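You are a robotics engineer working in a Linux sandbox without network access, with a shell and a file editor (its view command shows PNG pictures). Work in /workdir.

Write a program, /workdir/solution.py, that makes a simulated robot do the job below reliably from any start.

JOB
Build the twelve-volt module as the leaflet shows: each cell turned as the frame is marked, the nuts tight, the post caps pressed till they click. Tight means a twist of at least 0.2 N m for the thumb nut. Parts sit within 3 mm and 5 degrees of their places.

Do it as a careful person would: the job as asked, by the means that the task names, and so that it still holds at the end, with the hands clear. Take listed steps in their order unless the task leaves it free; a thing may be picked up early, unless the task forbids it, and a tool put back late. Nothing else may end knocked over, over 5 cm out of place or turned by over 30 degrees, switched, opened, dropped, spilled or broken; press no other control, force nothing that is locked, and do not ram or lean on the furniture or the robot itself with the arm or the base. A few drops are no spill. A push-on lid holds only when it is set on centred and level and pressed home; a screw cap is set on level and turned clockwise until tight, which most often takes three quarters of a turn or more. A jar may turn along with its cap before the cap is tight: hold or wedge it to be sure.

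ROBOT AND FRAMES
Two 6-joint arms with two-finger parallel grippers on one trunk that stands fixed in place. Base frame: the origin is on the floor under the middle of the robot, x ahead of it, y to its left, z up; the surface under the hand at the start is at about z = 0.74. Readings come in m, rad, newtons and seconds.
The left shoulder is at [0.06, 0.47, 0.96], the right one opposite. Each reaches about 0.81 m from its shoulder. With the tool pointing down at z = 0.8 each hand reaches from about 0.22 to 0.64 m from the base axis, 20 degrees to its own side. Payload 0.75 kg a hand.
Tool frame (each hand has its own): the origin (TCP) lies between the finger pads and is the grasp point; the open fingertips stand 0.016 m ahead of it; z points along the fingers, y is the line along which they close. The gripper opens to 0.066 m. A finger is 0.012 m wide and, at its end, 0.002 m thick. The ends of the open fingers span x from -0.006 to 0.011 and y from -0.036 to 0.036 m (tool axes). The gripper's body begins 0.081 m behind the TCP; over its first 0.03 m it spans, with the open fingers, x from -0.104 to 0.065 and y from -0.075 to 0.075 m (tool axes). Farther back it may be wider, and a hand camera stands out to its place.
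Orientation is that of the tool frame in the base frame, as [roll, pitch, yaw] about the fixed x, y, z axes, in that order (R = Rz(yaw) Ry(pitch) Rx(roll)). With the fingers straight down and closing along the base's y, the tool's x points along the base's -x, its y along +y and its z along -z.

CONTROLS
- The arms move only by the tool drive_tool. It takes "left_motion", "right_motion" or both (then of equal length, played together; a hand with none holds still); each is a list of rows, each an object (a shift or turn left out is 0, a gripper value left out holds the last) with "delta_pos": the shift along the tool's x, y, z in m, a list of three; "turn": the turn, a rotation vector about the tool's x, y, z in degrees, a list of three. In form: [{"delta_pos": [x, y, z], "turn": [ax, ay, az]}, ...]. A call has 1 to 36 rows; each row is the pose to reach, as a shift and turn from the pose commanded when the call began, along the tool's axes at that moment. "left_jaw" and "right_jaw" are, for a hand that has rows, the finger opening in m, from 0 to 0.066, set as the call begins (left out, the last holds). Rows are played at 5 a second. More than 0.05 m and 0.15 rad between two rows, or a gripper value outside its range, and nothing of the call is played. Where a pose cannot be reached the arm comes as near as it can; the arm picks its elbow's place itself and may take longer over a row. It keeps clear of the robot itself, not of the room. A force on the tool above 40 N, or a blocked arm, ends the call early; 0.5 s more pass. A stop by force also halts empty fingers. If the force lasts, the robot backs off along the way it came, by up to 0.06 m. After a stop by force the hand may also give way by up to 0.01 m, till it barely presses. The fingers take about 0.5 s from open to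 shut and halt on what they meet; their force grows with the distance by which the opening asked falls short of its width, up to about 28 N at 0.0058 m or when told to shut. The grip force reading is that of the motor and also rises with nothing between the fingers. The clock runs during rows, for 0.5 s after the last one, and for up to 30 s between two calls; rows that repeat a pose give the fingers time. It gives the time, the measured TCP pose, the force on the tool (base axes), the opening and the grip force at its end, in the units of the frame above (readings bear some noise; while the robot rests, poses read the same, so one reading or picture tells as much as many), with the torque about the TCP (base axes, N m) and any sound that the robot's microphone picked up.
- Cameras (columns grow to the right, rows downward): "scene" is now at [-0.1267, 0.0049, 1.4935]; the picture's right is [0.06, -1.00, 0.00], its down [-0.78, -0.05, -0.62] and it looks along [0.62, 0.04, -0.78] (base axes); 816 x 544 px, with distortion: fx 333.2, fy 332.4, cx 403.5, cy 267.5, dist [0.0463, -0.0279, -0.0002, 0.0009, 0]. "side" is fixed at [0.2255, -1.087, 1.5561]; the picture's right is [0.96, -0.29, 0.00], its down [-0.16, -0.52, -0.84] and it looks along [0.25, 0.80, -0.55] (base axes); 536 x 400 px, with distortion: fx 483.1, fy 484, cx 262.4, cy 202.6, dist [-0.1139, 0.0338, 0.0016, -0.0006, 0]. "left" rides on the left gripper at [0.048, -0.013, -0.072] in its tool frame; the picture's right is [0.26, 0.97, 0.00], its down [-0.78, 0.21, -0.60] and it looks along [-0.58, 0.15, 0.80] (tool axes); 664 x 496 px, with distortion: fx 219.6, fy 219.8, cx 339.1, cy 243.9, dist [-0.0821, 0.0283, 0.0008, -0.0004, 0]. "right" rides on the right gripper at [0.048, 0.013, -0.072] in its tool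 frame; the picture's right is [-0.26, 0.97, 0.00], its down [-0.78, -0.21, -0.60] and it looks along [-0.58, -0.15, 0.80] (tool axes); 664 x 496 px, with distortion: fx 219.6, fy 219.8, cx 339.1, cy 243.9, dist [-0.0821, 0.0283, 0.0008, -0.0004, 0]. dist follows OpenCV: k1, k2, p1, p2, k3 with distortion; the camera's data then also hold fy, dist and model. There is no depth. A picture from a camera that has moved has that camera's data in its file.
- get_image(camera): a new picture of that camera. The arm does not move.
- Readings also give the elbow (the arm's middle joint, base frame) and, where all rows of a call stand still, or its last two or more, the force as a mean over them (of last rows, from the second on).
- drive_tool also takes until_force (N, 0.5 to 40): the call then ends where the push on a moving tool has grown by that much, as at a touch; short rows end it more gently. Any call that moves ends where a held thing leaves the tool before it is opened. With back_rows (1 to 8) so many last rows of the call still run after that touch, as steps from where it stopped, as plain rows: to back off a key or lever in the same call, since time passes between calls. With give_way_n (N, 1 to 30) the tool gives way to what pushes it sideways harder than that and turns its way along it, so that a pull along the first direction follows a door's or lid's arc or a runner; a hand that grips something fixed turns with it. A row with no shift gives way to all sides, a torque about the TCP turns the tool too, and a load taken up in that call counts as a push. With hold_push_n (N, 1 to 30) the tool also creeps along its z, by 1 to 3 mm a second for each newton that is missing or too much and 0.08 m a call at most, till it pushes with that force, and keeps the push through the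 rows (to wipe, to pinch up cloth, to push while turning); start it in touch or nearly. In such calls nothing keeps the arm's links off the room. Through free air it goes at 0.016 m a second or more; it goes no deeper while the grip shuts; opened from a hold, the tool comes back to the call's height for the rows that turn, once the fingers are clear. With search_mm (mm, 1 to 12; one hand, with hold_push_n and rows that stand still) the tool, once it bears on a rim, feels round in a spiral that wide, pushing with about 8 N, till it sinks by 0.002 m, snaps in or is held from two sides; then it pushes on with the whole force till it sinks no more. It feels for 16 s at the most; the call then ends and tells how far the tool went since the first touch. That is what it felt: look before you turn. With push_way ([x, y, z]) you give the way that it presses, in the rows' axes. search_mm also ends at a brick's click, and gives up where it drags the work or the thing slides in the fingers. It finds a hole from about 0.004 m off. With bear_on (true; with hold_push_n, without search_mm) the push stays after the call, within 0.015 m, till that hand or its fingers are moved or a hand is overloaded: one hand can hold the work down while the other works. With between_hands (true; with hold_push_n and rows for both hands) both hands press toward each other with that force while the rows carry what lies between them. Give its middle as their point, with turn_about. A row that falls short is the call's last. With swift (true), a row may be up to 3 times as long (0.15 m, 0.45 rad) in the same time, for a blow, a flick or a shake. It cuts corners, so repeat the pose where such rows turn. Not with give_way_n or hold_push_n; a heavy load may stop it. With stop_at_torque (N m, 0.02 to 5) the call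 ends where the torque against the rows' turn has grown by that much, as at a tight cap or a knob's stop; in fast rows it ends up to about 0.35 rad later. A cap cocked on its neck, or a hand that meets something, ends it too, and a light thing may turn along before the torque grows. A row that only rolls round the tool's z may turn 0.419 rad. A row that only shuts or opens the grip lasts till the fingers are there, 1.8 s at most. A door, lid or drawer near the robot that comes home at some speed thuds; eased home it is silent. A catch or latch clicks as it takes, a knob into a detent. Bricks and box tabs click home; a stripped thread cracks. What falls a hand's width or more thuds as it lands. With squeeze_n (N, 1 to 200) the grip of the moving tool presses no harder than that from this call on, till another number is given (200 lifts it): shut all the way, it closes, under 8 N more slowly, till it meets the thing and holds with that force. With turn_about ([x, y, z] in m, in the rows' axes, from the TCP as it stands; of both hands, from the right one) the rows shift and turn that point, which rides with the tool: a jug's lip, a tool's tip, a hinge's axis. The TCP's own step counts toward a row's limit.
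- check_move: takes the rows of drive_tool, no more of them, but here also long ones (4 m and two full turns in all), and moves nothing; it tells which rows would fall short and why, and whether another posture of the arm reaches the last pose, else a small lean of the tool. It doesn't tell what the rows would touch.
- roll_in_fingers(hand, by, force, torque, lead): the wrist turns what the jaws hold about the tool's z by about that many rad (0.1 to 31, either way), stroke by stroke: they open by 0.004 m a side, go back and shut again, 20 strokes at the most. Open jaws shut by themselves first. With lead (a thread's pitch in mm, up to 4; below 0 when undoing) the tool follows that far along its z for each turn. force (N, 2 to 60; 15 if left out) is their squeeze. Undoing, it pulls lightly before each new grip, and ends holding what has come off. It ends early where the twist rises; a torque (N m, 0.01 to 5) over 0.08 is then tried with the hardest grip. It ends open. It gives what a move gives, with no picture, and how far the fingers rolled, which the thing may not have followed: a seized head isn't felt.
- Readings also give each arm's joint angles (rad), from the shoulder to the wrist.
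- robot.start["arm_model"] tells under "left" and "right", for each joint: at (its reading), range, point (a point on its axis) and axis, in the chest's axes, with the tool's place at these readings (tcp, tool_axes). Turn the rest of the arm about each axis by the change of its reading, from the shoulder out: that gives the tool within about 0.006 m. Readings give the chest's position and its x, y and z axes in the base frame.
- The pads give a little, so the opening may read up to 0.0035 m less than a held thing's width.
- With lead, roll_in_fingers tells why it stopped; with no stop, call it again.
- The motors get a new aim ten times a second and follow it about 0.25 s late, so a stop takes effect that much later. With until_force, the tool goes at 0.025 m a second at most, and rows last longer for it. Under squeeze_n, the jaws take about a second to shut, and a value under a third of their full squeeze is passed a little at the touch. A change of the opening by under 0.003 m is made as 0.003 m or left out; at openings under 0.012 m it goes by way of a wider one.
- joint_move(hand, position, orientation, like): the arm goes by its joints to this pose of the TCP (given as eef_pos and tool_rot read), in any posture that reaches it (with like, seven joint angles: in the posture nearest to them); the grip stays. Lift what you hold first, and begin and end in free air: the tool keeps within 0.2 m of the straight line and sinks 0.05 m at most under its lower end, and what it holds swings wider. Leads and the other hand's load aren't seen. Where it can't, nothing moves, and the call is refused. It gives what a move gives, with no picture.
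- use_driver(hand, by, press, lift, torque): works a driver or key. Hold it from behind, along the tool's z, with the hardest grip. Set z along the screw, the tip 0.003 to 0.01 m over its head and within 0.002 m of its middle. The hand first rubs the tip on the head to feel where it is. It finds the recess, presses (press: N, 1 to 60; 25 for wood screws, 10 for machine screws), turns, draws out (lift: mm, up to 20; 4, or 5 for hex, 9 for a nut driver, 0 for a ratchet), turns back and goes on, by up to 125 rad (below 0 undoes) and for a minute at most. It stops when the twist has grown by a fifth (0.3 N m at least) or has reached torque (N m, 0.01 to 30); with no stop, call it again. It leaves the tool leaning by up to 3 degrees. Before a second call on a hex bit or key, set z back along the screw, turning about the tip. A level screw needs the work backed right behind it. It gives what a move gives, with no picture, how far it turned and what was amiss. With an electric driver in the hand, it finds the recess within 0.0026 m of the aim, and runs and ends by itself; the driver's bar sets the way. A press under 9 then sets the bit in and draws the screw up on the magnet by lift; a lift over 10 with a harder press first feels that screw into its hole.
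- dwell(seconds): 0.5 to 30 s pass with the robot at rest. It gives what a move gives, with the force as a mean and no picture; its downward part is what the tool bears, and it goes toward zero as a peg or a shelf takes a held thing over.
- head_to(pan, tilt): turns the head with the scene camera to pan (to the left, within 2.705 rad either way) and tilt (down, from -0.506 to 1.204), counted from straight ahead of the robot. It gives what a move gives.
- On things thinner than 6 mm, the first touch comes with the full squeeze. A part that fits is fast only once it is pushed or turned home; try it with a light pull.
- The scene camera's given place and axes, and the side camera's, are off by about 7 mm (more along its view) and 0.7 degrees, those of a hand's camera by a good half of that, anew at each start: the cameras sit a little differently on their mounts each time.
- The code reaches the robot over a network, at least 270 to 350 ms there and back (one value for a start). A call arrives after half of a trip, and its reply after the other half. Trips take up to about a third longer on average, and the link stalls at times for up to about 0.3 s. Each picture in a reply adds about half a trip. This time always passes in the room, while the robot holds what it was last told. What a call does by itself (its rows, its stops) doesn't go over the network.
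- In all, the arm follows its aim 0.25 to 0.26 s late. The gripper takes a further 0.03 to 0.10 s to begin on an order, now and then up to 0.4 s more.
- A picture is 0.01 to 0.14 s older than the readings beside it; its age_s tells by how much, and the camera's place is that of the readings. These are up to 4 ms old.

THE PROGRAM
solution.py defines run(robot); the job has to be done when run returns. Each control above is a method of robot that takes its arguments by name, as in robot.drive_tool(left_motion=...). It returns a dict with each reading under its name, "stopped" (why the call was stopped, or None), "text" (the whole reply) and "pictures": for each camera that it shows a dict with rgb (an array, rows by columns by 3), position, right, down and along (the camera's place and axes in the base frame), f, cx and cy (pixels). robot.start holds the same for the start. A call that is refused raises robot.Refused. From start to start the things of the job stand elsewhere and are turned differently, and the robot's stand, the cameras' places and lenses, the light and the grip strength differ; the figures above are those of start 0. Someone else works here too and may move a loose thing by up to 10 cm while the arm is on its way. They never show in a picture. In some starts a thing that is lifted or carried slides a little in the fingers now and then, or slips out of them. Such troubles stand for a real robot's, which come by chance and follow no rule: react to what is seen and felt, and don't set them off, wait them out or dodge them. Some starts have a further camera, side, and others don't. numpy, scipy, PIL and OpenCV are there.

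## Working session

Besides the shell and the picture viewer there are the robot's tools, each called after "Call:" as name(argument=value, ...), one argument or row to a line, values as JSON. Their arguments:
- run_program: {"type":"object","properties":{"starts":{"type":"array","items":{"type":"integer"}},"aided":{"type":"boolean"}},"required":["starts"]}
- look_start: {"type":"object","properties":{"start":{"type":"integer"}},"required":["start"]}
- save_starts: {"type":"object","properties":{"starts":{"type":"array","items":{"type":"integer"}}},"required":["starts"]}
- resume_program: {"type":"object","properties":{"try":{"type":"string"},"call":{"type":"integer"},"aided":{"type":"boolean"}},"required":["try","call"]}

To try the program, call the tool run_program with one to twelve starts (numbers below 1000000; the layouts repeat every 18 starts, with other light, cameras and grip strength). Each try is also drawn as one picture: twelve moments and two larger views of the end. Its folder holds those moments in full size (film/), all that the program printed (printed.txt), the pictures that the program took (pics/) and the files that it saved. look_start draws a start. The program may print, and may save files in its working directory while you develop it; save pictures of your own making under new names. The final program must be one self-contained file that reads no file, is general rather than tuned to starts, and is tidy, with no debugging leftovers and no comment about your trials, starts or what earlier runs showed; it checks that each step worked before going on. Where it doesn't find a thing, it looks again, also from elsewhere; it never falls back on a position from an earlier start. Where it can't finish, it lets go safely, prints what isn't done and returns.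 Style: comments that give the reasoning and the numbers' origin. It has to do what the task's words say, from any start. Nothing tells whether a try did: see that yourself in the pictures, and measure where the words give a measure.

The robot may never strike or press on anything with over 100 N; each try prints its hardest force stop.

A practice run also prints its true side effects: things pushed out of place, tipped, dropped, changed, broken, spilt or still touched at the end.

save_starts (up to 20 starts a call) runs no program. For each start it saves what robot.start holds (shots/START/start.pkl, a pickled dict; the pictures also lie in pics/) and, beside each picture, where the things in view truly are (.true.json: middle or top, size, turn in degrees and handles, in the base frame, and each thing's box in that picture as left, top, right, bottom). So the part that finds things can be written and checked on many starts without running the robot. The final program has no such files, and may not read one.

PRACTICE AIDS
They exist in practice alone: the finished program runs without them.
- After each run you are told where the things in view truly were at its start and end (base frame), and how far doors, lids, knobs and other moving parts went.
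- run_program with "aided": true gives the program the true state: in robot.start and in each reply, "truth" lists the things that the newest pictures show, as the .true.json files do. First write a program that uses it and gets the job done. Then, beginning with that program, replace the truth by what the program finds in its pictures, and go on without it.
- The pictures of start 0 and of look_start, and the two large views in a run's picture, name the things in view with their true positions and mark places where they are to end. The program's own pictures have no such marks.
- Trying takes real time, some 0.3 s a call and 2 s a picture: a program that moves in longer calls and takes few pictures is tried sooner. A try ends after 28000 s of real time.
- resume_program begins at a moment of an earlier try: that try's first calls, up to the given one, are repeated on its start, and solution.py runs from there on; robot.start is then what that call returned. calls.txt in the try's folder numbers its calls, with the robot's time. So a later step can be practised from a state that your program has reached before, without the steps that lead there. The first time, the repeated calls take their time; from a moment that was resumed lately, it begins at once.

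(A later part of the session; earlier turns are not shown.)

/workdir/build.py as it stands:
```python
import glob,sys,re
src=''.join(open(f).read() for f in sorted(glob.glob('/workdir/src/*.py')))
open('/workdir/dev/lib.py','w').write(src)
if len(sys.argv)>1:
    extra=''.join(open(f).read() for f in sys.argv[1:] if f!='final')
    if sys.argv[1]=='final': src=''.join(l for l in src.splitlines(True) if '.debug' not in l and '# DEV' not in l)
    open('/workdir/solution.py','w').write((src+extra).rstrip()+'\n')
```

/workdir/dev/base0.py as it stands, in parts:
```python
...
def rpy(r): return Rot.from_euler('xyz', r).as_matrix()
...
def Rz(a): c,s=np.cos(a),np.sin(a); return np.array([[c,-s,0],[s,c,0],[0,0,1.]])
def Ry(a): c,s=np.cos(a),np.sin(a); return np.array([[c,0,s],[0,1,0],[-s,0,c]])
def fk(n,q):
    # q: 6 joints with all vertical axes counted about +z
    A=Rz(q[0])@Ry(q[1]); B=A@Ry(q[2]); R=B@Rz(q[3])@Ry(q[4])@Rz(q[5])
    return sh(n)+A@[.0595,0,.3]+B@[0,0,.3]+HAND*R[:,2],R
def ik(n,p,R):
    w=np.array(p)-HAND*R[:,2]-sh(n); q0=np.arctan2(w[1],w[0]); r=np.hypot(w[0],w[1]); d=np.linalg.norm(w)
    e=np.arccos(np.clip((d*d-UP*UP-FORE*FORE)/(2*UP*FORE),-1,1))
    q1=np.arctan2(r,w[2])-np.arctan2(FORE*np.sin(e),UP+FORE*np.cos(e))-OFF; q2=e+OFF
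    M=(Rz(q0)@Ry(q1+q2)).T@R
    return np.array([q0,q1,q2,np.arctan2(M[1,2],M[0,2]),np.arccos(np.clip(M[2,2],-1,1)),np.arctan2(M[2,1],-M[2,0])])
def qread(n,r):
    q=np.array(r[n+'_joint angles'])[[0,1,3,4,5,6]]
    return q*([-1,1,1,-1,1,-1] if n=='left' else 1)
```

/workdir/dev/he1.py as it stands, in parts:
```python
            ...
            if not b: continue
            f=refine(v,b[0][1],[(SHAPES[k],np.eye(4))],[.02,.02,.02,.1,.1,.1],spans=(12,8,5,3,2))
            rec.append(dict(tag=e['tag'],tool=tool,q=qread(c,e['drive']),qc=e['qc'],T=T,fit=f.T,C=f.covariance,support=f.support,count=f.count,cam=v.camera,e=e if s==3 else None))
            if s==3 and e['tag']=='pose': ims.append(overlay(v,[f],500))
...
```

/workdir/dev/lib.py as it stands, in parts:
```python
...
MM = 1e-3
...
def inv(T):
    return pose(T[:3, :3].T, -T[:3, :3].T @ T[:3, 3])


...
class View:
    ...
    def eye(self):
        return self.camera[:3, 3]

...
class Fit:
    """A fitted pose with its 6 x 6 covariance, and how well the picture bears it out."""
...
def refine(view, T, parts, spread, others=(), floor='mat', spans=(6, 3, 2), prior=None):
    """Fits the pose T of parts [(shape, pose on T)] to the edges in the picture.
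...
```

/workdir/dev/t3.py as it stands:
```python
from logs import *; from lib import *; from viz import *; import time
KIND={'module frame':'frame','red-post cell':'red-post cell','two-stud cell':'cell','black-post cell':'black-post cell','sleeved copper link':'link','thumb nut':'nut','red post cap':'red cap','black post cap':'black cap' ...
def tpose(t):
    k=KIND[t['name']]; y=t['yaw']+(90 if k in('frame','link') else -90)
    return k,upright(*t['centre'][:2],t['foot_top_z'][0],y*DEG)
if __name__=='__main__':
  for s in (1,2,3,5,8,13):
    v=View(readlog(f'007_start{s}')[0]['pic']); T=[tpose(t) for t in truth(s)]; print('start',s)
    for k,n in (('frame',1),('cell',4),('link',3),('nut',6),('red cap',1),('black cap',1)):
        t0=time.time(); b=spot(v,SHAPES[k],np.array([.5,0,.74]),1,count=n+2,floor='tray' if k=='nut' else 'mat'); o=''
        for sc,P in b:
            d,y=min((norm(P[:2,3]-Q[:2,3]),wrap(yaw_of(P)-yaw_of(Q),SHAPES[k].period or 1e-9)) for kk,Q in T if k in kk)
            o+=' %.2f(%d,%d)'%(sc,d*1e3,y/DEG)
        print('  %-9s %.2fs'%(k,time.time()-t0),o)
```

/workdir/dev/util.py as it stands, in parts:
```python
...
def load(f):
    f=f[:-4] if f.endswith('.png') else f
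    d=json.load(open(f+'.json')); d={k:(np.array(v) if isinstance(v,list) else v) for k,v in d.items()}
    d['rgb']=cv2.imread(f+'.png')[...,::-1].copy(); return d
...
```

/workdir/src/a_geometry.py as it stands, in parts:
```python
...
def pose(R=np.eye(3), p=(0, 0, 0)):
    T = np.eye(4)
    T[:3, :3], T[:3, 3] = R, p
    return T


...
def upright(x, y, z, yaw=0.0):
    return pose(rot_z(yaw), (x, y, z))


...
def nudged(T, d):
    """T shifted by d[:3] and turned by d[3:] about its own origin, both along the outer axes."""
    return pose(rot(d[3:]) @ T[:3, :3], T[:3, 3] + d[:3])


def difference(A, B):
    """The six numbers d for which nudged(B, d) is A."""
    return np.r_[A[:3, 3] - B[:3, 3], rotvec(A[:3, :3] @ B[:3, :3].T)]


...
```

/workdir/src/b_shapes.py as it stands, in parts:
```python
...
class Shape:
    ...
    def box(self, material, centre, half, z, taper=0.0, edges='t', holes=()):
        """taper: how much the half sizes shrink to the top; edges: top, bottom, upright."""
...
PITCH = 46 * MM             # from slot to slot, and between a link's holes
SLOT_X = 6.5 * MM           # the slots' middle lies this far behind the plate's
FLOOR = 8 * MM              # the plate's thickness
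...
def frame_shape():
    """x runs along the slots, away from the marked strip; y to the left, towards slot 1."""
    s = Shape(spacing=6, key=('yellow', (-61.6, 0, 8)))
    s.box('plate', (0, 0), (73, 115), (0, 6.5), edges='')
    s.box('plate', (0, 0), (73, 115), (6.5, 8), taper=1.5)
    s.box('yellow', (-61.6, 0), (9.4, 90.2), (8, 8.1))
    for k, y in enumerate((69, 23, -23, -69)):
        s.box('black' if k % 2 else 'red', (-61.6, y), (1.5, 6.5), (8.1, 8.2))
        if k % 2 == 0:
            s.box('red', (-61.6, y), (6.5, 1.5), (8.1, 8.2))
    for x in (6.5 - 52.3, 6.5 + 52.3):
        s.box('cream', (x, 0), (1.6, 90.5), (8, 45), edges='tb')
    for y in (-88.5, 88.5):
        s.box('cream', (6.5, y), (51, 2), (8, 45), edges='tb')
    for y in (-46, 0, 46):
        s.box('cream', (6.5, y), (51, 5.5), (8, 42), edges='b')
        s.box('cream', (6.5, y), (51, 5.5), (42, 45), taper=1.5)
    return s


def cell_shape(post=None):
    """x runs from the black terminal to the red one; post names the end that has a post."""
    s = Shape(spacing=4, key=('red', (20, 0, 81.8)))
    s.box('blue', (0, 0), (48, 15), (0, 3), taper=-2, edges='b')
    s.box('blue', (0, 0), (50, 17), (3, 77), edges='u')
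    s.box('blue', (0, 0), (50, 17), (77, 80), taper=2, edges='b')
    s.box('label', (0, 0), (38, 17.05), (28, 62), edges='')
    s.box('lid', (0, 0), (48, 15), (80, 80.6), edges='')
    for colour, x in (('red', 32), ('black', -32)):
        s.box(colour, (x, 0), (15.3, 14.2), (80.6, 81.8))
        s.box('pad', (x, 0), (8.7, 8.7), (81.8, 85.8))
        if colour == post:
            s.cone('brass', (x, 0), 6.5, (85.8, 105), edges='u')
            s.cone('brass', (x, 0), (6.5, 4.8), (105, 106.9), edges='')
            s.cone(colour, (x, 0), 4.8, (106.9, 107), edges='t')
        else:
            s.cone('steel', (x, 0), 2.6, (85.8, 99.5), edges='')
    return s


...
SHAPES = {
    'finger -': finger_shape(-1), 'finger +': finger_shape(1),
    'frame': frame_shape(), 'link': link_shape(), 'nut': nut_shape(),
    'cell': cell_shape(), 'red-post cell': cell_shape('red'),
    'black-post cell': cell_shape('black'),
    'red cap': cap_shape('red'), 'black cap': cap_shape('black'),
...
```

```bash
cd /workdir && python3 - <<'E'
p='src/b_shapes.py'; s=open(p).read()
a=s.index("    s.box('plate', (0, 0), (73, 115), (0, 6.5)"); b=s.index("def cell_shape")
s=s[:a]+'''    s.box('plate', (0, 0), (72.5, 114.5), (0, 8))
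    s.box('yellow', (-61.3, 0), (9.45, 90), (8, 8.1))
    for k, y in enumerate((69, 23, -23, -69)):
        s.box('black' if k % 2 else 'red', (-61.05, y), (1.85, 7.5), (8.1, 8.2))
        if k % 2 == 0:
            s.box('red', (-61.05, y), (7.5, 1.85), (8.1, 8.2))
        s.box('plate', (7.45, y), (50.6, 17.3), (8, 8.1))
    for side in (-1, 1):
        s.box('cream', (7.45 + 52.1 * side, 0), (1.5, 89.5), (8, 41), edges='')
        s.box('cream', (7.45 + 53.75 * side, 0), (1.8, 91.9), (41, 43.45))
        s.box('cream', (7.45, 87.8 * side), (50.6, 1.5), (8, 41), edges='')
        s.box('cream', (7.45, 89.6 * side), (51.9, 2.3), (41, 43.45))
    for y in (-46, 0, 46):
        s.box('cream', (7.45, y), (50.6, 5.7), (8, 41), edges='')
        s.box('cream', (7.45, y), (50.6, 4.45), (41, 43.55))
    return s


'''+s[b:]
s=s.replace("SLOT_X = 6.5 * MM ","SLOT_X = 7.45 * MM")
open(p,'w').write(s)
E
python3 build.py; cd dev; python3 - <<'E'
s=open('he1.py').read()
s=s.replace("""            f=refine(v,b[0][1],[(SHAPES[k],np.eye(4))],[.02,.02,.02,.1,.1,.1],spans=(12,8,5,3,2))
""","""            f=Fit(T); rng=np.random.default_rng(0)
            for tr_ in range(8):
                g=refine(v,nudged(b[0][1],rng.normal(size=6)*[.001,.001,.004,.04,.04,.02]*(tr_>0)),[(SHAPES[k],np.eye(4))],[.02,.02,.02,.1,.1,.1],spans=(12,8,5,3,2))
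                if g.support>f.support: f=g
                if f.support>.85: break
            f=refine(v,f.T,[(SHAPES[k],np.eye(4))],[.02,.02,.02,.1,.1,.1],spans=(2,2))
""").replace("e=e if s==3 else None","")
open('he1.py','w').write(s)
E
python3 he1.py | grep -v float; cat > he2.py <<'E'
from util import *; from lib import *; import pickle; from base0 import fk,ik
out=pickle.load(open('he1.pkl','rb'))
for key in [(3,'left'),(1,'right')]:
    M,rec=out[key]; print(key)
    for r in rec[:34]:
        true=r['T']@inv(r['fit'])@r['tool']; p,R=fk(key[1],r['q'])
        dq=ik(key[1],true[:3,3],true[:3,:3])-ik(key[1],r['tool'][:3,3],r['tool'][:3,:3])
        print(r['tag'],np.round(r['q'],2),'%.2f'%r['support'],'err',np.round(difference(true,r['tool'])*[1e3,1e3,1e3,57.3,57.3,57.3],1),'dq',np.round(dq*1e3).astype(int))
E
python3 he2.py
```

```text
[0.89 0.96 0.98 0.69 0.89 0.88 0.59 0.94 0.95 0.94 0.94 0.94 0.95 0.82 0.97 0.97 0.91 0.92 0.93 0.93 0.96 0.93 0.9  0.89 0.91 0.91 0.91 0.89 0.91 0.85 0.82 0.83 0.9  0.88 0.95
 0.94 0.95 0.94 0.93 0.91 0.91 0.87 0.89 0.91 0.93 0.92 0.91 0.88 0.88 0.9  0.95 0.94]
[0.85 0.93 0.81 0.41 0.55 0.46 0.87 0.88 0.9  0.83 0.86 0.92 0.87 0.93 0.86 0.74 0.75 0.82 0.94 0.87]
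[0.92 0.99 0.97 0.99 0.9  0.88 0.85 0.94 1.   0.95 1.   0.95 0.92 0.79 0.97 0.98 0.93 0.94 0.93 0.96 0.98 0.98 1.   0.97 0.99 0.98 0.99 0.98 0.99 0.98 0.96 0.98 0.97 0.99 0.99
 0.99 0.99 1.   0.99 0.99 0.96 0.98 0.96 0.97 0.96 0.99 0.97 0.99 0.99 0.99 0.98 0.98]
[0.47 0.87 0.91 0.87 0.46 0.85 0.95 0.97 0.93 0.94 0.92 0.98 0.84 0.94 0.92 0.93 0.96 0.93 0.86 0.82]
[0.89 0.96 0.91 0.97 0.89 0.83 0.56 0.93 0.97 0.93 0.97 0.92 0.93 0.85 0.99 0.88 0.89 0.96 0.91 1.   0.93 0.92 0.92 0.88 0.88 0.91 0.91 0.92 0.91 0.91 0.9  0.89 0.92 0.93 0.95
 0.93 0.93 0.95 0.95 0.94 0.93 0.93 0.93 0.94 0.94 0.94 0.93 0.92 0.92 0.9  0.94 0.94]
[0.96 0.87 0.94 0.9  0.95 0.9  0.33 0.97 0.92 0.9  0.91 0.95 0.87 0.92 0.9  0.9  0.94 0.93]
[0.81 0.89 0.91 0.88 0.82 0.97 0.91 0.54 0.86 0.82 0.87 0.52 0.91 0.93 0.92 0.87 0.98 0.94 1.   0.9  0.88 0.88 0.87 0.88 0.88 0.89 0.88 0.89 0.88 0.88 0.87 0.88 0.87 0.87 0.91
 0.88 0.9  0.89 0.88 0.85 0.84 0.82 0.83 0.84 0.87 0.9  0.87 0.88 0.89 0.9  0.91]
[1.   0.97 1.   0.94 0.86 0.98 0.88 0.93 0.81 0.98 0.94 0.83 0.97 0.99 0.99]
(3, 'left')
roll [-0.82  0.79  1.04 -0.    1.33 -0.82] 0.89 err [-0.2 -1.5 -0.1 -1.7 -0.3 -0.8] dq [  4 -17  32 -17 -40  23]
roll [-0.82  0.79  1.04  0.    1.33 -0.13] 0.96 err [-0.4 -2.4 -0.2 -1.7 -0.2 -0.7] dq [  3 -13  25 -18 -36  20]
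roll [-0.82  0.79  1.03  0.    1.34  0.57] 0.91 err [-1.3 -3.1 -0.3 -1.6 -0.1 -0.7] dq [  1 -13  25 -19 -34  18]
roll [-0.82  0.79  1.03 -0.    1.34 -0.12] 0.97 err [-0.5 -2.4 -0.3 -1.7 -0.2 -0.7] dq [  3 -14  27 -19 -37  20]
roll [-0.83  0.79  1.04 -0.    1.33 -0.82] 0.89 err [-0.1 -1.6 -0.2 -1.7 -0.2 -0.8] dq [  4 -15  29 -17 -38  23]
roll [-0.83  0.79  1.04 -0.    1.33 -1.52] 0.83 err [-0.6 -0.8 -0.1 -1.6 -0.4 -0.8] dq [  3 -20  38 -13 -43  20]
roll [-0.83  0.79  1.04 -0.    1.33 -2.22] 0.56 err [ -1.6 -46.8  -0.8  -1.3  -0.7  -0.7] dq [ -55  146 -277   -7  105  -41]
roll [-0.91  0.81  0.86 -0.    1.48 -0.92] 0.93 err [-0.7 -1.2  0.2 -1.7 -0.1 -0.9] dq [  4 -23  42 -17 -44  22]
roll [-0.91  0.81  0.86 -0.    1.49 -0.22] 0.97 err [-1.1 -2.6 -0.3 -1.6 -0.  -0.9] dq [  2 -16  31 -17 -38  19]
roll [-0.91  0.82  0.86 -0.    1.48  0.48] 0.93 err [-1.4 -2.8  0.3 -1.7  0.2 -0.9] dq [  2 -15  26 -20 -32  20]
roll [-0.91  0.82  0.86  0.    1.48 -0.21] 0.97 err [-1.1 -2.7  0.  -1.6  0.  -0.8] dq [  2 -15  27 -17 -34  18]
roll [-0.91  0.82  0.86  0.    1.48 -0.91] 0.92 err [-0.7 -1.2  0.  -1.7 -0.1 -0.9] dq [  4 -23  42 -16 -44  21]
roll [-0.91  0.82  0.86 -0.    1.48 -1.6 ] 0.93 err [-1.2  0.2  0.  -1.8 -0.3 -1. ] dq [  4 -34  63 -15 -58  24]
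roll [-0.91  0.82  0.86 -0.    1.48 -2.3 ] 0.85 err [-1.6 -0.5 -0.  -1.4 -0.1 -0.9] dq [  2 -24  44 -13 -41  19]
pose [-0.69  0.66  1.12 -0.    1.4   0.62] 0.99 err [ 0.3 -2.8 -0.6 -1.8 -0.1 -0.7] dq [  5  -9  17 -23 -30  23]
pose [-0.7   0.66  1.2  -0.    0.86 -0.  ] 0.88 err [-1.4 -0.7  1.7 -1.5 -1.1 -0.7] dq [  2 -23  44 -17 -54  21]
pose [-1.13  0.8   0.99  0.33  1.24 -1.22] 0.89 err [-1.4 -1.9 -0.7 -1.1  0.3 -0.9] dq [  1 -11  23 -12 -31  10]
pose [-0.58 -0.03  2.09 -0.    1.11  0.29] 0.96 err [ 3.4 -3.9 -0.5 -1.4 -0.2 -0.5] dq [  7   6  -5 -21 -17  26]
pose [-0.48  0.78  0.9  -0.31  1.33  1.14] 0.91 err [ 1.2 -2.2  0.8 -1.5 -0.5 -0.7] dq [  4  -4  10 -23 -18  26]
pose [-0.51  0.65  1.06  0.12  1.61  0.71] 1.00 err [ 1.3 -3.  -1.3 -1.6 -0.2 -0.9] dq [  4  -4   8 -20 -22  20]
step [-0.82  0.66  1.22 -0.    1.27 -0.56] 0.93 err [ 0.1 -1.8  0.3 -1.7 -0.2 -0.7] dq [  5 -12  21 -19 -32  23]
step [-0.83  0.69  1.23  0.    1.26 -0.57] 0.92 err [ 0.1 -2.3 -0.2 -1.6 -0.2 -0.7] dq [  3 -10  18 -17 -31  21]
step [-0.83  0.7   1.25  0.01  1.25 -0.57] 0.92 err [ 0.1 -2.3 -0.7 -1.6 -0.2 -0.7] dq [  3  -9  19 -16 -33  20]
step [-0.84  0.72  1.27  0.02  1.25 -0.58] 0.88 err [ 0.1 -2.3 -0.9 -1.6 -0.2 -0.7] dq [  3  -9  19 -16 -33  22]
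step [-0.84  0.72  1.26  0.01  1.25 -0.58] 0.88 err [ 0.4 -2.2 -1.  -1.7 -0.2 -0.7] dq [  4  -9  20 -17 -35  23]
step [-0.84  0.72  1.24  0.    1.26 -0.57] 0.91 err [ 0.2 -2.2 -0.8 -1.7 -0.2 -0.7] dq [  3 -10  20 -17 -34  22]
step [-0.83  0.71  1.23 -0.    1.26 -0.56] 0.91 err [ 0.1 -2.3 -0.2 -1.6 -0.2 -0.6] dq [  3 -10  19 -16 -32  20]
step [-0.83  0.71  1.23  0.    1.26 -0.56] 0.92 err [-0.  -2.4 -0.6 -1.6 -0.2 -0.6] dq [  3 -10  19 -16 -33  19]
step [-0.82  0.71  1.22  0.    1.25 -0.55] 0.91 err [-0.1 -2.4 -0.1 -1.5 -0.2 -0.6] dq [  3 -10  18 -16 -30  19]
step [-0.82  0.73  1.2   0.01  1.25 -0.54] 0.91 err [ 0.1 -2.2 -0.5 -1.6 -0.2 -0.6] dq [  3 -10  20 -17 -33  20]
step [-0.82  0.73  1.2   0.02  1.26 -0.54] 0.90 err [ 0.2 -2.3 -0.4 -1.6 -0.2 -0.7] dq [  3 -10  19 -17 -32  21]
step [-0.83  0.73  1.22  0.01  1.26 -0.56] 0.89 err [ 0.  -2.2 -0.6 -1.6 -0.2 -0.7] dq [  3 -10  20 -15 -33  20]
step [-0.84  0.7   1.22 -0.    1.27 -0.56] 0.92 err [-0.1 -2.1 -0.3 -1.6 -0.2 -0.6] dq [  3 -11  22 -16 -34  20]
step [-0.83  0.68  1.25 -0.01  1.27 -0.56] 0.93 err [ 0.3 -2.  -0.3 -1.6 -0.2 -0.7] dq [  4 -11  20 -17 -33  22]
(1, 'right')
roll [0.82 0.78 1.04 0.   1.33 0.82] 0.47 err [ 0.5 43.1  1.3  3.3  2.9 -5.1] dq [  24  146 -281   78  121  104]
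roll [0.82 0.79 1.04 0.   1.33 0.13] 0.87 err [-0.4 -0.5  0.1  3.   2.6 -5.3] dq [-26 -11  21  72 -19  48]
roll [ 0.82  0.79  1.04  0.    1.33 -0.56] 0.91 err [-1.4 -1.   0.5  3.2  2.8 -5.2] dq [-27 -16  29  78 -22  43]
roll [ 0.82  0.79  1.04 -0.    1.33  0.12] 0.87 err [-0.4 -0.2  0.3  2.9  2.5 -5.3] dq [-25 -10  19  71 -17  49]
roll [ 0.82  0.79  1.03 -0.    1.33  0.82] 0.46 err [ 0.6 43.   1.1  3.4  2.8 -5. ] dq [  23  146 -281   78  119  101]
roll [ 0.82  0.79  1.03 -0.    1.33  1.52] 0.85 err [-1.2 -1.6  2.   2.1  2.7 -5.5] dq [-23  -8   9  62   2  57]
roll [0.82 0.79 1.04 0.   1.34 2.22] 0.95 err [-1.9 -3.   0.3  2.3  2.7 -5.3] dq [-25 -15  28  65 -12  51]
roll [0.91 0.82 0.85 0.   1.49 0.92] 0.97 err [-0.5 -1.6  2.4  2.6  3.2 -4.6] dq [-28 -12  16  73  -5  45]
roll [0.91 0.82 0.86 0.   1.48 0.22] 0.93 err [-0.5 -1.4  1.2  2.8  3.1 -4.6] dq [-27 -15  25  73 -16  44]
roll [ 0.91  0.82  0.86  0.    1.48 -0.48] 0.94 err [-1.5 -0.4  2.   2.6  3.4 -4.7] dq [-26  -9  12  77  -3  47]
roll [0.91 0.82 0.86 0.   1.48 0.21] 0.92 err [-0.6 -1.4  1.4  2.8  3.1 -4.6] dq [-27 -15  26  74 -16  43]
roll [0.91 0.82 0.86 0.   1.49 0.91] 0.98 err [-0.4 -2.1  2.6  2.6  3.3 -4.6] dq [-28 -14  19  74  -7  43]
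roll [0.91 0.82 0.87 0.   1.48 1.61] 0.84 err [-0.1 -3.2  1.6  2.5  3.3 -4.6] dq [-30 -14  22  74  -7  42]
roll [0.91 0.82 0.87 0.   1.48 2.3 ] 0.94 err [-1.2 -3.8  1.   2.4  3.3 -4.7] dq [-28 -19  34  72 -13  44]
pose [ 0.69  0.67  1.11  0.    1.41 -0.62] 0.92 err [-2.9  0.6  1.4  3.4  2.4 -5.2] dq [-25 -15  24  76 -16  49]
pose [0.7  0.67 1.19 0.   0.87 0.  ] 0.93 err [ 0.5 -5.7  0.7  4.5  2.5 -5.1] dq [-26 -23  46  74 -40  44]
pose [ 1.13  0.81  0.98 -0.33  1.24  1.22] 0.96 err [ 0.7 -6.1 -1.4  2.6  3.8 -5. ] dq [-29 -14  17  75  -2  45]
pose [ 0.58 -0.03  2.09 -0.    1.11 -0.3 ] 0.93 err [-3.5  5.3 -1.9  3.6  1.8 -6.2] dq [-26  -3  12  81 -18  43]
pose [ 0.48  0.78  0.9   0.31  1.33 -1.14] 0.86 err [ 1.4 -1.1  6.5  4.2  3.1 -4.3] dq [-29  -9  13  85  -3  39]
pose [ 0.51  0.65  1.05 -0.11  1.62 -0.71] 0.82 err [-4.4  1.4 -2.   4.   1.3 -4.9] dq [-26 -19  35  82 -26  50]
```

```bash
cd /workdir/dev && cat > he3.py <<'E'
from util import *; from lib import *; import pickle,sys; from base0 import fk,ik,Rz,Ry
out=pickle.load(open('he1.pkl','rb'))
starts=(0,1,3,5); keys=[(s,c) for s in starts for c in ('left','right')]
D=[]
for i,k in enumerate(keys):
    rec=[r for r in out[k][1] if r['support']>.8 and np.allclose(r['T'],out[k[0],'left'][1][0]['T'])]
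    for r in rec:
        r['q']=ik(k[1],r['tool'][:3,3],r['tool'][:3,:3]); D.append((i,r))
def grav(q):
    a=q[1]; b=q[1]+q[2]; R=Ry(b)@Rz(q[3])@Ry(q[4]); h=R[0,2]
    return np.array([0,.6*np.sin(a+.2)+.4*np.sin(b),np.sin(b)+.3*h,0,h,0])
def res(x,full=False):
    X=x[:6]; flex=x[6:9]; fr=x[9:21].reshape(4,3); per=x[21:].reshape(8,-1); R=[]
    for i,r in D:
        q=r['q']; g=grav(q); p,Q=fk(keys[i][1],q+per[i,:6]*1e-3+g*1e-3*np.array([0,flex[0],flex[1],0,flex[2],0]))
        tool=pose(Q,p)@nudged(np.eye(4),(X+np.r_[per[i,6:12]])*1e-3)
        f=fr[i//2]; T=nudged(r['T'],np.array([f[0],f[1],0,0,0,f[2]])*1e-3)
        pred=r['tool']@inv(tool)@T
        d=difference(pred,r['fit']); w=.4 if r['tag'] in('step','dwell') else 1
        C=r['C']*4+np.diag([.0002]*3+[.001]*3)**2
        R.append(difference(T@inv(r['fit'])@r['tool'],tool) if full else w*np.linalg.solve(np.linalg.cholesky(C),d))
    if full: return np.array(R)
    return np.r_[np.concatenate(R),X/[3,3,3,10,10,10],flex/30,(fr/[.3,.3,5]).ravel(),(per[:,:6]/60).ravel(),(per[:,6:]/[.2,.2,.3,3,3,3]).ravel()]
x=np.zeros(21+8*12); s=least_squares(res,x,loss='soft_l1',max_nfev=15); x=s.x
print('tool',x[:6],'flex',x[6:9]); print(x[9:21].reshape(4,3)); print(x[21:].reshape(8,-1).round(1))
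R=res(x,True)*[1e3,1e3,1e3,57.3,57.3,57.3]
for i,k in enumerate(keys):
  for tag in ('roll','pose','step'):
    m=[j for j,(a,r) in enumerate(D) if a==i and r['tag']==tag]
    if m: print(k,tag,len(m),np.sqrt((R[m]**2).mean(0)).round(2))
E
time python3 he3.py
```

```text
tool [-1.1687  0.1656  0.1104  2.0968 -2.9574 11.5239] flex [ 3.5081 -4.4887  4.3658]
[[ 0.3167  0.7953  4.3171]
 [ 4.1229  0.3805  8.5758]
 [ 2.029  -2.0795  1.5655]
 [ 2.8592  1.2211  7.2529]]
[[ 15.4  -3.2   4.2 -32.6   9.1 -19.6   0.   -0.    0.1   0.6   0.7 -16.5]
 [  0.    0.    0.   -0.    0.   -0.    0.    0.   -0.    0.   -0.   -0. ]
 [ 10.   -1.3  -1.5 -23.7  -4.6 -20.7   0.1  -0.1   0.    1.5   2.4 -17.5]
 [-31.6  -1.9   0.2  85.2  -0.3  27.2  -0.4  -0.6  -0.4  -7.   -4.3  24. ]
 [  0.8  -0.1  -1.3 -14.7 -13.9   2.5   0.2   0.1  -0.1   1.5  -0.4   1.1]
 [  5.2   2.1   1.9 -23.6  -2.6  -0.7   0.    0.    0.2  -0.8  -2.9  -0.2]
 [  0.8   1.2  -2.2   2.1   0.1  36.6  -0.4   0.1   0.1   5.4   1.8  33.3]
 [ 17.5   4.4  -8.8 -36.3 -26.2 -13.2  -0.    0.9   0.2  -1.8   0.7 -10. ]]
(0, 'left') roll 12 [0.2  0.6  0.33 0.17 0.12 0.11]
(0, 'left') pose 6 [1.05 1.13 0.76 0.24 0.28 0.09]
(0, 'left') step 9 [0.26 0.23 0.26 0.11 0.05 0.11]
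(1, 'left') roll 13 [0.28 0.67 0.53 0.29 0.12 0.1 ]
(1, 'left') pose 6 [0.82 0.92 1.47 0.23 0.23 0.05]
(1, 'left') step 31 [0.34 0.35 0.51 0.16 0.08 0.08]
(1, 'right') roll 12 [1.48 3.09 0.83 0.68 0.42 1.83]
(1, 'right') pose 6 [1.7  2.43 1.9  0.66 0.63 1.77]
(3, 'left') roll 13 [0.26 0.75 0.18 0.24 0.1  0.08]
(3, 'left') pose 6 [1.08 0.76 0.77 0.2  0.31 0.06]
(3, 'left') step 31 [0.14 0.32 0.31 0.11 0.06 0.06]
(3, 'right') roll 13 [0.52 0.41 0.66 0.19 0.26 0.09]
(3, 'right') pose 4 [0.92 1.89 1.35 0.13 0.39 0.1 ]
(5, 'left') roll 12 [0.14 0.99 0.79 0.28 0.11 0.21]
(5, 'left') pose 5 [2.17 1.56 0.65 0.28 0.31 0.31]
(5, 'left') step 31 [0.51 0.59 0.64 0.09 0.04 0.24]
(5, 'right') roll 9 [1.7  1.86 4.52 0.22 1.06 0.36]
(5, 'right') pose 6 [2.29 3.04 3.48 0.23 0.73 0.31]
real	0m51.671s
user	0m53.344s
sys	0m0.111s
```

```bash
cd /workdir/dev && python3 - <<'E'
s=open('he3.py').read()
s=s.replace("x=np.zeros(21+8*12); s=least_squares(res,x,loss='soft_l1',max_nfev=15); x=s.x","""x=np.zeros(21+8*12)
for it in range(3):
    r0=res(x); J=np.stack([(res(x+.01*e)-r0)/.01 for e in np.eye(len(x))],1); d=np.zeros(len(x))
    for k in range(10):
        w=np.ones(len(r0)) if k==0 and it==0 else 1/(1+((r0+J@d)/2)**2); w[-len(x):]=1; d=-np.linalg.solve((J.T*w)@J,(J.T*w)@r0)
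    x=x+d; print(np.median(np.abs(res(x))))""")
open('he3.py','w').write(s)
E
time python3 he3.py
```

```text
0.22280121900075325
0.1697450544985555
0.16979272921893504
tool [-1.1353  0.238   0.4465  2.4457 -3.9963  2.2149] flex [5.1838 3.6555 1.8841]
[[-0.2596  0.2077  5.2819]
 [ 0.4485 -0.2748  0.9595]
 [ 0.5129 -0.5686  4.2748]
 [ 0.3343  0.083   5.4749]]
[[ 14.4  -7.    0.1 -33.1   6.2 -26.9  -0.   -0.1  -0.    0.4   1.8  -0.1]
 [  0.    0.    0.    0.    0.    0.    0.    0.    0.    0.    0.    0. ]
 [  5.1  -9.7   2.5 -23.3  -7.9 -28.6   0.1   0.   -0.    1.2   2.5  -0.1]
 [-29.  -14.8   9.9  76.7  -0.3  41.7  -0.   -0.    0.   -2.2  -3.    0.1]
 [  0.4 -10.6   6.6 -15.  -20.9  10.1   0.2  -0.   -0.1   1.    0.6   0. ]
 [  8.8  -1.5  -2.7 -24.5  -5.3   9.7  -0.1   0.1   0.1  -0.6  -0.7   0. ]
 [ -2.4  -1.6  -8.5   0.1   3.5  81.3  -0.1  -0.1   0.1   2.6   1.4   0.2]
 [ 21.2  -6.4   9.1 -35.7 -45.9  -7.6  -0.1   0.2   0.1  -2.2  -2.9   0. ]]
(0, 'left') roll 12 [0.19 0.69 0.3  0.2  0.11 0.08]
(0, 'left') pose 6 [0.92 1.42 0.66 0.26 0.29 0.15]
(0, 'left') step 9 [0.19 0.4  0.28 0.2  0.04 0.04]
(1, 'left') roll 13 [0.26 1.1  0.58 0.35 0.12 0.16]
(1, 'left') pose 6 [1.45 1.16 1.12 0.26 0.22 0.13]
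(1, 'left') step 31 [0.58 0.65 0.58 0.21 0.09 0.2 ]
(1, 'right') roll 12 [0.37 0.61 0.95 0.18 0.25 0.11]
(1, 'right') pose 6 [1.12 0.88 1.39 0.2  0.36 0.13]
(3, 'left') roll 13 [0.36 0.79 0.21 0.23 0.1  0.08]
(3, 'left') pose 6 [1.2  1.2  0.38 0.17 0.33 0.13]
(3, 'left') step 31 [0.21 0.19 0.36 0.09 0.05 0.05]
(3, 'right') roll 13 [0.42 0.41 0.62 0.19 0.21 0.08]
(3, 'right') pose 4 [0.73 1.94 1.34 0.1  0.33 0.1 ]
(5, 'left') roll 12 [0.3  0.75 0.79 0.31 0.17 0.04]
(5, 'left') pose 5 [1.98 1.36 0.49 0.26 0.32 0.24]
(5, 'left') step 31 [0.4  0.51 0.71 0.23 0.11 0.08]
(5, 'right') roll 9 [1.95 1.5  2.14 0.23 0.78 0.34]
(5, 'right') pose 6 [2.71 2.77 1.68 0.29 0.52 0.23]
real	0m13.029s
user	0m13.400s
sys	0m0.049s
```

```bash
cd /workdir/dev && cat > he4.py <<'E'
from util import *; from lib import *; import pickle; from base0 import fk,ik
out=pickle.load(open('he1.pkl','rb')); X=inv(upright(-.00114,0,0))
for key in [(5,'right'),(5,'left'),(1,'left')]:
    M,rec=out[key]; print(key)
    for r in rec[:22]:
        if r['support']<.8: continue
        true=r['T']@inv(r['fit'])@r['tool']@X; e=difference(true,r['tool'])
        print(r['tag'],np.round(r['tool'][:3,3],2),np.round(r['q'],2),'%.2f'%r['support'],'err',np.round(e*[1e3,1e3,1e3,57.3,57.3,57.3],1),'sd',np.round(np.sqrt(np.diag(r['C']))[3:]*57.3,2))
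E
python3 he4.py
```

```text
(5, 'right')
roll [ 0.43 -0.07  0.85] [0.82 0.79 1.05 0.01 1.32 0.82] 1.00 err [-2.4 11.  -5.4 -0.2 -4.1  1.3] sd [0.32 0.36 0.15]
roll [ 0.43 -0.07  0.85] [ 0.82  0.79  1.04 -0.    1.33 -0.56] 0.97 err [-3.2  9.6 -3.8  0.3 -3.5  1.5] sd [0.21 0.29 0.18]
roll [ 0.43 -0.07  0.85] [ 0.82  0.79  1.04 -0.    1.33  0.82] 1.00 err [-2.5 11.2 -5.2 -0.2 -4.1  1.3] sd [0.32 0.36 0.15]
roll [ 0.4  -0.03  0.89] [0.91 0.81 0.87 0.   1.48 0.92] 0.94 err [-3.3  9.4 -7.2  0.6 -4.4  1.4] sd [0.26 0.48 0.2 ]
roll [ 0.4  -0.03  0.89] [0.91 0.81 0.86 0.   1.48 0.22] 0.86 err [-2.8 10.4 -4.3  0.5 -3.5  1.2] sd [0.25 0.32 0.23]
roll [ 0.4  -0.03  0.89] [ 0.91  0.81  0.86 -0.    1.48 -0.48] 0.98 err [-3.7 10.4 -3.8  0.4 -3.5  1.1] sd [0.31 0.31 0.19]
roll [ 0.4  -0.03  0.89] [ 0.91  0.81  0.86 -0.    1.48  0.21] 0.88 err [-2.9 10.3 -3.9  0.4 -3.5  1.2] sd [0.24 0.31 0.23]
roll [ 0.4  -0.03  0.89] [ 0.91  0.82  0.86 -0.    1.48  0.91] 0.93 err [-3.3  9.5 -6.7  0.5 -4.2  1.4] sd [0.27 0.5  0.2 ]
roll [ 0.4  -0.03  0.89] [ 0.92  0.82  0.86 -0.    1.48  1.61] 0.81 err [-3.2  9.8 -2.9  0.  -3.6  1.1] sd [0.2  0.2  0.15]
pose [ 0.46 -0.14  0.9 ] [ 0.7   0.67  1.12 -0.    1.41 -0.61] 0.98 err [-2.9  8.1 -1.2 -0.3 -3.3  1.5] sd [0.22 0.34 0.21]
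pose [ 0.52 -0.08  0.89] [ 0.7   0.66  1.19 -0.    0.87  0.  ] 0.94 err [-5.3  9.6  1.9 -0.5 -3.7  1.5] sd [0.19 0.3  0.11]
pose [0.36 0.03 0.87] [ 1.13  0.81  0.98 -0.34  1.24  1.22] 0.83 err [-3.2 11.8 -3.   0.9 -3.2  2.5] sd [0.23 0.26 0.26]
pose [ 0.32 -0.3   0.92] [ 0.58 -0.03  2.09 -0.    1.11 -0.29] 0.97 err [-2.1 10.9 -3.2 -0.4 -3.7  1.9] sd [0.27 0.41 0.32]
pose [ 0.55 -0.15  0.91] [ 0.48  0.78  0.89  0.31  1.34 -1.14] 0.99 err [-2.9  7.1 -4.5 -0.6 -3.3  0.6] sd [0.26 0.33 0.25]
pose [ 0.5  -0.25  0.93] [ 0.51  0.65  1.05 -0.11  1.61 -0.71] 0.99 err [-2.   9.5 -4.3 -0.5 -3.2  1.7] sd [0.21 0.29 0.21]
(5, 'left')
roll [0.43 0.07 0.85] [-0.82  0.78  1.05 -0.    1.32 -0.82] 0.81 err [-1.6 -0.3 -0.9 -0.3 -0.2 -5.2] sd [0.22 0.24 0.2 ]
roll [0.43 0.07 0.85] [-0.82  0.79  1.04 -0.    1.33 -0.13] 0.89 err [-1.4 -0.4 -1.  -0.4  0.  -5.2] sd [0.17 0.21 0.13]
roll [0.43 0.07 0.85] [-0.82  0.79  1.04  0.    1.33  0.57] 0.91 err [-1.5  0.2 -0.  -0.7  0.4 -5.4] sd [0.16 0.15 0.11]
roll [0.43 0.07 0.85] [-0.82  0.79  1.04  0.    1.33 -0.12] 0.88 err [-1.3 -0.2 -0.6 -0.4  0.2 -5.3] sd [0.17 0.21 0.13]
roll [0.43 0.07 0.85] [-0.82  0.79  1.03  0.    1.33 -0.82] 0.82 err [-1.5 -0.4 -0.9 -0.4 -0.1 -5.2] sd [0.23 0.24 0.2 ]
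roll [0.43 0.07 0.85] [-0.82  0.79  1.03  0.    1.33 -1.52] 0.97 err [-1.5 -0.4 -1.6 -0.1 -0.2 -5.2] sd [0.22 0.22 0.15]
roll [0.43 0.07 0.85] [-0.82  0.79  1.04  0.    1.33 -2.21] 0.91 err [-1.9 -0.1 -1.6 -0.1 -0.5 -5.3] sd [0.15 0.28 0.11]
roll [0.4  0.03 0.89] [-0.91  0.82  0.86  0.    1.48 -0.22] 0.86 err [-1.6  0.2 -0.8 -0.4  0.1 -5.2] sd [0.24 0.23 0.17]
roll [0.4  0.03 0.89] [-0.91  0.82  0.86  0.    1.49  0.48] 0.82 err [-1.9  1.7  1.2 -1.   0.5 -5.3] sd [0.15 0.18 0.12]
roll [0.4  0.03 0.89] [-0.91  0.82  0.86  0.    1.49 -0.21] 0.87 err [-1.6  0.2 -0.8 -0.4  0.1 -5.2] sd [0.24 0.22 0.17]
roll [0.4  0.03 0.89] [-0.91  0.82  0.86  0.    1.49 -1.6 ] 0.91 err [-2.   0.9 -0.2 -0.3 -0.2 -5.3] sd [0.26 0.3  0.2 ]
roll [0.4  0.03 0.89] [-0.91  0.82  0.86  0.    1.49 -2.3 ] 0.93 err [-2.7  0.7 -1.8 -0.1 -0.5 -5.3] sd [0.24 0.41 0.15]
pose [0.46 0.14 0.9 ] [-0.69  0.67  1.12  0.    1.41  0.62] 0.92 err [-1.2  0.6 -0.2 -0.8  0.3 -5.3] sd [0.23 0.23 0.12]
pose [ 0.36 -0.03  0.87] [-1.13  0.81  0.97  0.33  1.24 -1.22] 0.87 err [ 0.4  1.5 -1.7  1.3 -0.1 -4.7] sd [0.23 0.34 0.29]
pose [0.32 0.3  0.92] [-0.58 -0.03  2.09  0.    1.11  0.29] 0.98 err [ 4.7  1.8  0.5 -0.7  0.8 -5.7] sd [0.32 0.31 0.33]
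pose [0.55 0.15 0.91] [-0.48  0.78  0.91 -0.31  1.32  1.14] 0.94 err [-1.9 -0.1 -0.3 -0.4 -1.5 -5.1] sd [0.2  0.29 0.13]
pose [0.5  0.25 0.93] [-0.51  0.65  1.06  0.11  1.6   0.71] 1.00 err [-0.1 -0.9 -0.4 -0.7  1.1 -4.9] sd [0.3  0.37 0.17]
step [0.41 0.09 0.86] [-0.83  0.67  1.22 -0.    1.26 -0.56] 0.90 err [-1.1  0.2 -1.  -0.5 -0.1 -5.3] sd [0.23 0.23 0.19]
step [0.41 0.09 0.85] [-0.83  0.69  1.23  0.01  1.26 -0.57] 0.88 err [-0.7  0.1 -1.  -0.6  0.1 -5.3] sd [0.23 0.22 0.19]
step [0.4  0.1  0.84] [-0.83  0.7   1.25  0.01  1.25 -0.57] 0.88 err [-0.5 -0.4 -1.4 -0.6  0.1 -5.2] sd [0.23 0.21 0.2 ]
(1, 'left')
roll [0.43 0.07 0.85] [-0.82  0.78  1.04 -0.    1.33 -0.82] 0.92 err [-1.2  0.2  0.6 -1.7  0.7  2. ] sd [0.24 0.19 0.18]
roll [0.43 0.07 0.85] [-0.82  0.79  1.04 -0.    1.33 -0.12] 0.99 err [-1.1 -0.2  0.1 -1.7  0.7  1.9] sd [0.21 0.22 0.18]
roll [0.43 0.07 0.85] [-0.82  0.8   1.03 -0.    1.34  0.57] 0.97 err [-1.4 -0.3  0.5 -1.6  0.9  1.9] sd [0.19 0.23 0.14]
roll [0.43 0.07 0.85] [-0.82  0.8   1.03 -0.    1.34 -0.12] 0.99 err [-1.3 -0.2  0.2 -1.7  0.7  1.9] sd [0.21 0.22 0.18]
roll [0.43 0.07 0.85] [-0.82  0.8   1.03 -0.    1.33 -0.82] 0.90 err [-1.3  0.2  0.4 -1.7  0.7  2. ] sd [0.24 0.19 0.18]
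roll [0.43 0.07 0.85] [-0.82  0.8   1.04 -0.    1.32 -1.52] 0.88 err [-2.1 -1.6  1.1 -0.9  0.3  2.2] sd [0.12 0.23 0.1 ]
roll [0.43 0.07 0.85] [-0.82  0.8   1.04 -0.    1.32 -2.21] 0.85 err [-1.4  1.1 -0.3 -1.9  0.4  1.8] sd [0.32 0.13 0.13]
roll [0.4  0.03 0.89] [-0.91  0.81  0.87 -0.    1.48 -0.91] 0.94 err [-1.9 -0.1  1.  -1.4  0.8  1.9] sd [0.33 0.26 0.25]
roll [0.4  0.03 0.89] [-0.91  0.81  0.87 -0.    1.48 -0.22] 1.00 err [-1.9  0.4  1.  -1.6  0.9  1.7] sd [0.31 0.26 0.24]
roll [0.4  0.03 0.89] [-0.91  0.81  0.86 -0.    1.48  0.48] 0.95 err [-1.2 -0.2  1.5 -1.4  1.2  1.8] sd [0.26 0.24 0.16]
roll [0.4  0.03 0.89] [-0.91  0.82  0.86 -0.    1.49 -0.21] 1.00 err [-1.7  0.4  1.  -1.6  1.   1.7] sd [0.31 0.26 0.24]
roll [0.4  0.03 0.89] [-0.91  0.82  0.86 -0.    1.48 -0.91] 0.95 err [-1.9 -0.3  1.1 -1.4  0.8  1.9] sd [0.32 0.26 0.25]
roll [0.4  0.03 0.89] [-0.91  0.82  0.86 -0.    1.48 -1.6 ] 0.92 err [-1.7  0.4  1.7 -1.6  0.9  1.7] sd [0.18 0.27 0.12]
pose [0.46 0.14 0.9 ] [-0.69  0.67  1.12  0.    1.41  0.62] 0.97 err [-1.  -0.4  0.1 -1.6  0.6  2. ] sd [0.28 0.31 0.17]
pose [0.52 0.08 0.89] [-0.7   0.67  1.19 -0.    0.86 -0.  ] 0.98 err [-1.1  1.5  0.4 -2.3  0.6  1.8] sd [0.2  0.21 0.1 ]
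pose [ 0.36 -0.03  0.87] [-1.14  0.81  0.97  0.33  1.24 -1.22] 0.93 err [-2.1  1.7  0.8 -1.9  1.3  1.7] sd [0.23 0.25 0.27]
pose [0.32 0.3  0.92] [-0.58 -0.04  2.09 -0.    1.11  0.29] 0.94 err [ 1.7 -2.5 -1.6 -1.6  0.3  2.3] sd [0.3  0.35 0.37]
pose [0.55 0.15 0.91] [-0.48  0.78  0.9  -0.31  1.33  1.14] 0.93 err [ 1.2  0.2  1.3 -1.6  1.1  1.6] sd [0.22 0.32 0.16]
pose [0.5  0.25 0.93] [-0.5   0.64  1.07  0.11  1.6   0.72] 0.96 err [-0.2 -0.5 -0.  -1.4  0.2  1.9] sd [0.25 0.36 0.2 ]
step [0.41 0.09 0.87] [-0.82  0.66  1.22 -0.    1.26 -0.56] 0.98 err [-1.1 -0.4  1.  -1.5  0.8  2. ] sd [0.23 0.25 0.21]
step [0.4  0.09 0.85] [-0.83  0.69  1.24  0.01  1.26 -0.56] 0.98 err [-1.3 -0.1  0.6 -1.6  0.7  2. ] sd [0.21 0.23 0.2 ]
```

```bash
cd /workdir/dev && cat > an2.py <<'E'
from util import *; from lib import *; from base0 import fk,ik,qread,rpy; import pickle
d=pickle.load(open('../shots/0/start.pkl','rb')); print(list(d)); print([ (j['range']) for j in d['arm_model']['left']['joints']] if 'joints' in d['arm_model']['left'] else d['arm_model']['left'])
for s in (0,1,3,5):
    log=pickle.load(open(f'../runs/008_start{s}/log.pkl','rb')); E=[];Tq=[];Q=[]
    for e in log:
        if e['tag']!='step': continue
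        n=e['cam']; r=e['drive']; q=qread(n,r); p,R=fk(n,q); T=pose(R,p)
        J=np.stack([difference(pose(*fk(n,q+1e-6*k)[::-1]),T)/1e-6 for k in np.eye(6)],1)
        Tq.append(J.T@np.r_[r[n+'_force'],r[n+'_moment']]); E.append(q-e['qc']); Q.append(difference(pose(rpy(r[n+'_tool_rot']),r[n+'_eef_pos']),T))
    E=np.array(E);Tq=np.array(Tq)
    print(s,[ (np.polyfit(E[:,j],Tq[:,j],1).round(2).tolist(),np.corrcoef(E[:,j],Tq[:,j])[0,1].round(2)) for j in range(6)]); print('  tau range',Tq.min(0),Tq.max(0)); print('  fk diff',np.mean(Q,0)*1e3,np.std(Q,0)*1e3)
E
python3 an2.py
```

```text
['stopped', 'text', 'time', 'left_eef_pos', 'left_tool_rot', 'left_force', 'left_moment', 'left_width', 'left_gripper_force', 'left_joint angles', 'left_elbow', 'right_eef_pos', 'right_tool_rot', 'right_force', 'right_moment', 'right_width', 'right_gripper_force', 'right_joint angles', 'right_elbow', 'chest position', 'chest axes', 'head pan, tilt', 'pictures', 'arm_model']
{'at': [1.05488, 0.28693, 0.0, 1.18717, 0.0014, 1.68093, 1.05331], 'range': [[-3.05433, 3.05433], [-1.81514, 1.22173], [0.0, 0.0], [0.03491, 3.10669], [-3.05433, 3.05433], [-1.8326, 2.19911], [-3.05433, 3.05433]], 'point': [[0.06, 0.47, -0.048], [0.06, 0.47, 0.0], [0.06, 0.47, 0.0], [0.1301, 0.3465, 0.2709], [0.2283, 0.1733, 0.2902], [0.2774, 0.0867, 0.2999], [0.2766, 0.0879, 0.1951]], 'axis': [[0.0, 0.0, -1.0], [0.8698, 0.4933, 0.0], [0.0, 0.0, 0.0], [0.8698, 0.4933, 0.0], [-0.491, 0.8658, -0.0966], [0.8699, 0.4932, -0.0013], [0.0077, -0.011, 0.9999]], 'slides': [False, False, False, False, False, False, False], 'tcp': [0.2759, 0.0889, 0.1001], 'tool_axes': [[-1.0, 0.0009, 0.007], [0.001, 0.9999, 0.011], [-0.007, 0.011, -0.9999]]}
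0 [([40.47, -0.01], np.float64(0.38)), ([25.15, -0.14], np.float64(0.41)), ([245.31, -1.05], np.float64(0.65)), ([6.9, 0.0], np.float64(0.18)), ([118.99, -0.13], np.float64(0.22)), ([4.68, -0.01], np.float64(0.48))]
  tau range [-0.592  -1.8763 -3.7638 -0.1936 -2.9023 -0.0865] [0.9876 2.6092 3.8232 0.2899 2.5456 0.0847]
  fk diff [ 0.0921  0.0322 -0.0832 -0.0866 -0.5203  0.7889] [0.2677 0.2514 0.3506 1.0559 1.0146 1.0051]
1 [([51.78, -0.04], np.float64(0.44)), ([24.04, -0.1], np.float64(0.33)), ([240.04, -0.96], np.float64(0.69)), ([3.49, -0.0], np.float64(0.08)), ([63.78, 0.03], np.float64(0.12)), ([3.71, -0.01], np.float64(0.42))]
  tau range [-0.9451 -2.1939 -3.9115 -0.3947 -3.0295 -0.0762] [0.6659 2.9552 4.0604 0.2825 2.7775 0.0926]
  fk diff [ 0.1356  0.0235  0.0191 -0.1235 -0.8182  0.9883] [0.2601 0.2579 0.3338 1.0461 1.0025 0.959 ]
3 [([55.74, 0.02], np.float64(0.53)), ([27.24, -0.22], np.float64(0.44)), ([274.99, -1.35], np.float64(0.63)), ([8.62, 0.02], np.float64(0.21)), ([251.13, -0.24], np.float64(0.46)), ([2.5, 0.0], np.float64(0.31))]
  tau range [-0.5623 -1.881  -3.9257 -0.2157 -2.8966 -0.0481] [0.597  2.8812 3.9479 0.2569 2.7785 0.0773]
  fk diff [ 0.1564  0.0556  0.0274  0.0777 -0.8188  0.773 ] [0.2796 0.2708 0.3815 1.0893 1.0174 0.9965]
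5 [([55.13, -0.06], np.float64(0.48)), ([27.98, -0.12], np.float64(0.38)), ([289.5, -1.35], np.float64(0.77)), ([7.75, -0.01], np.float64(0.17)), ([132.9, -0.01], np.float64(0.21)), ([4.19, -0.0], np.float64(0.47))]
  tau range [-0.7171 -2.2339 -4.2101 -0.2722 -3.3279 -0.0664] [0.5447 3.2065 4.5099 0.2319 2.9139 0.0641]
  fk diff [ 0.1579  0.0268 -0.0582 -0.1837 -0.6601  1.1791] [0.3116 0.2693 0.3323 0.9859 1.0081 0.9874]
```

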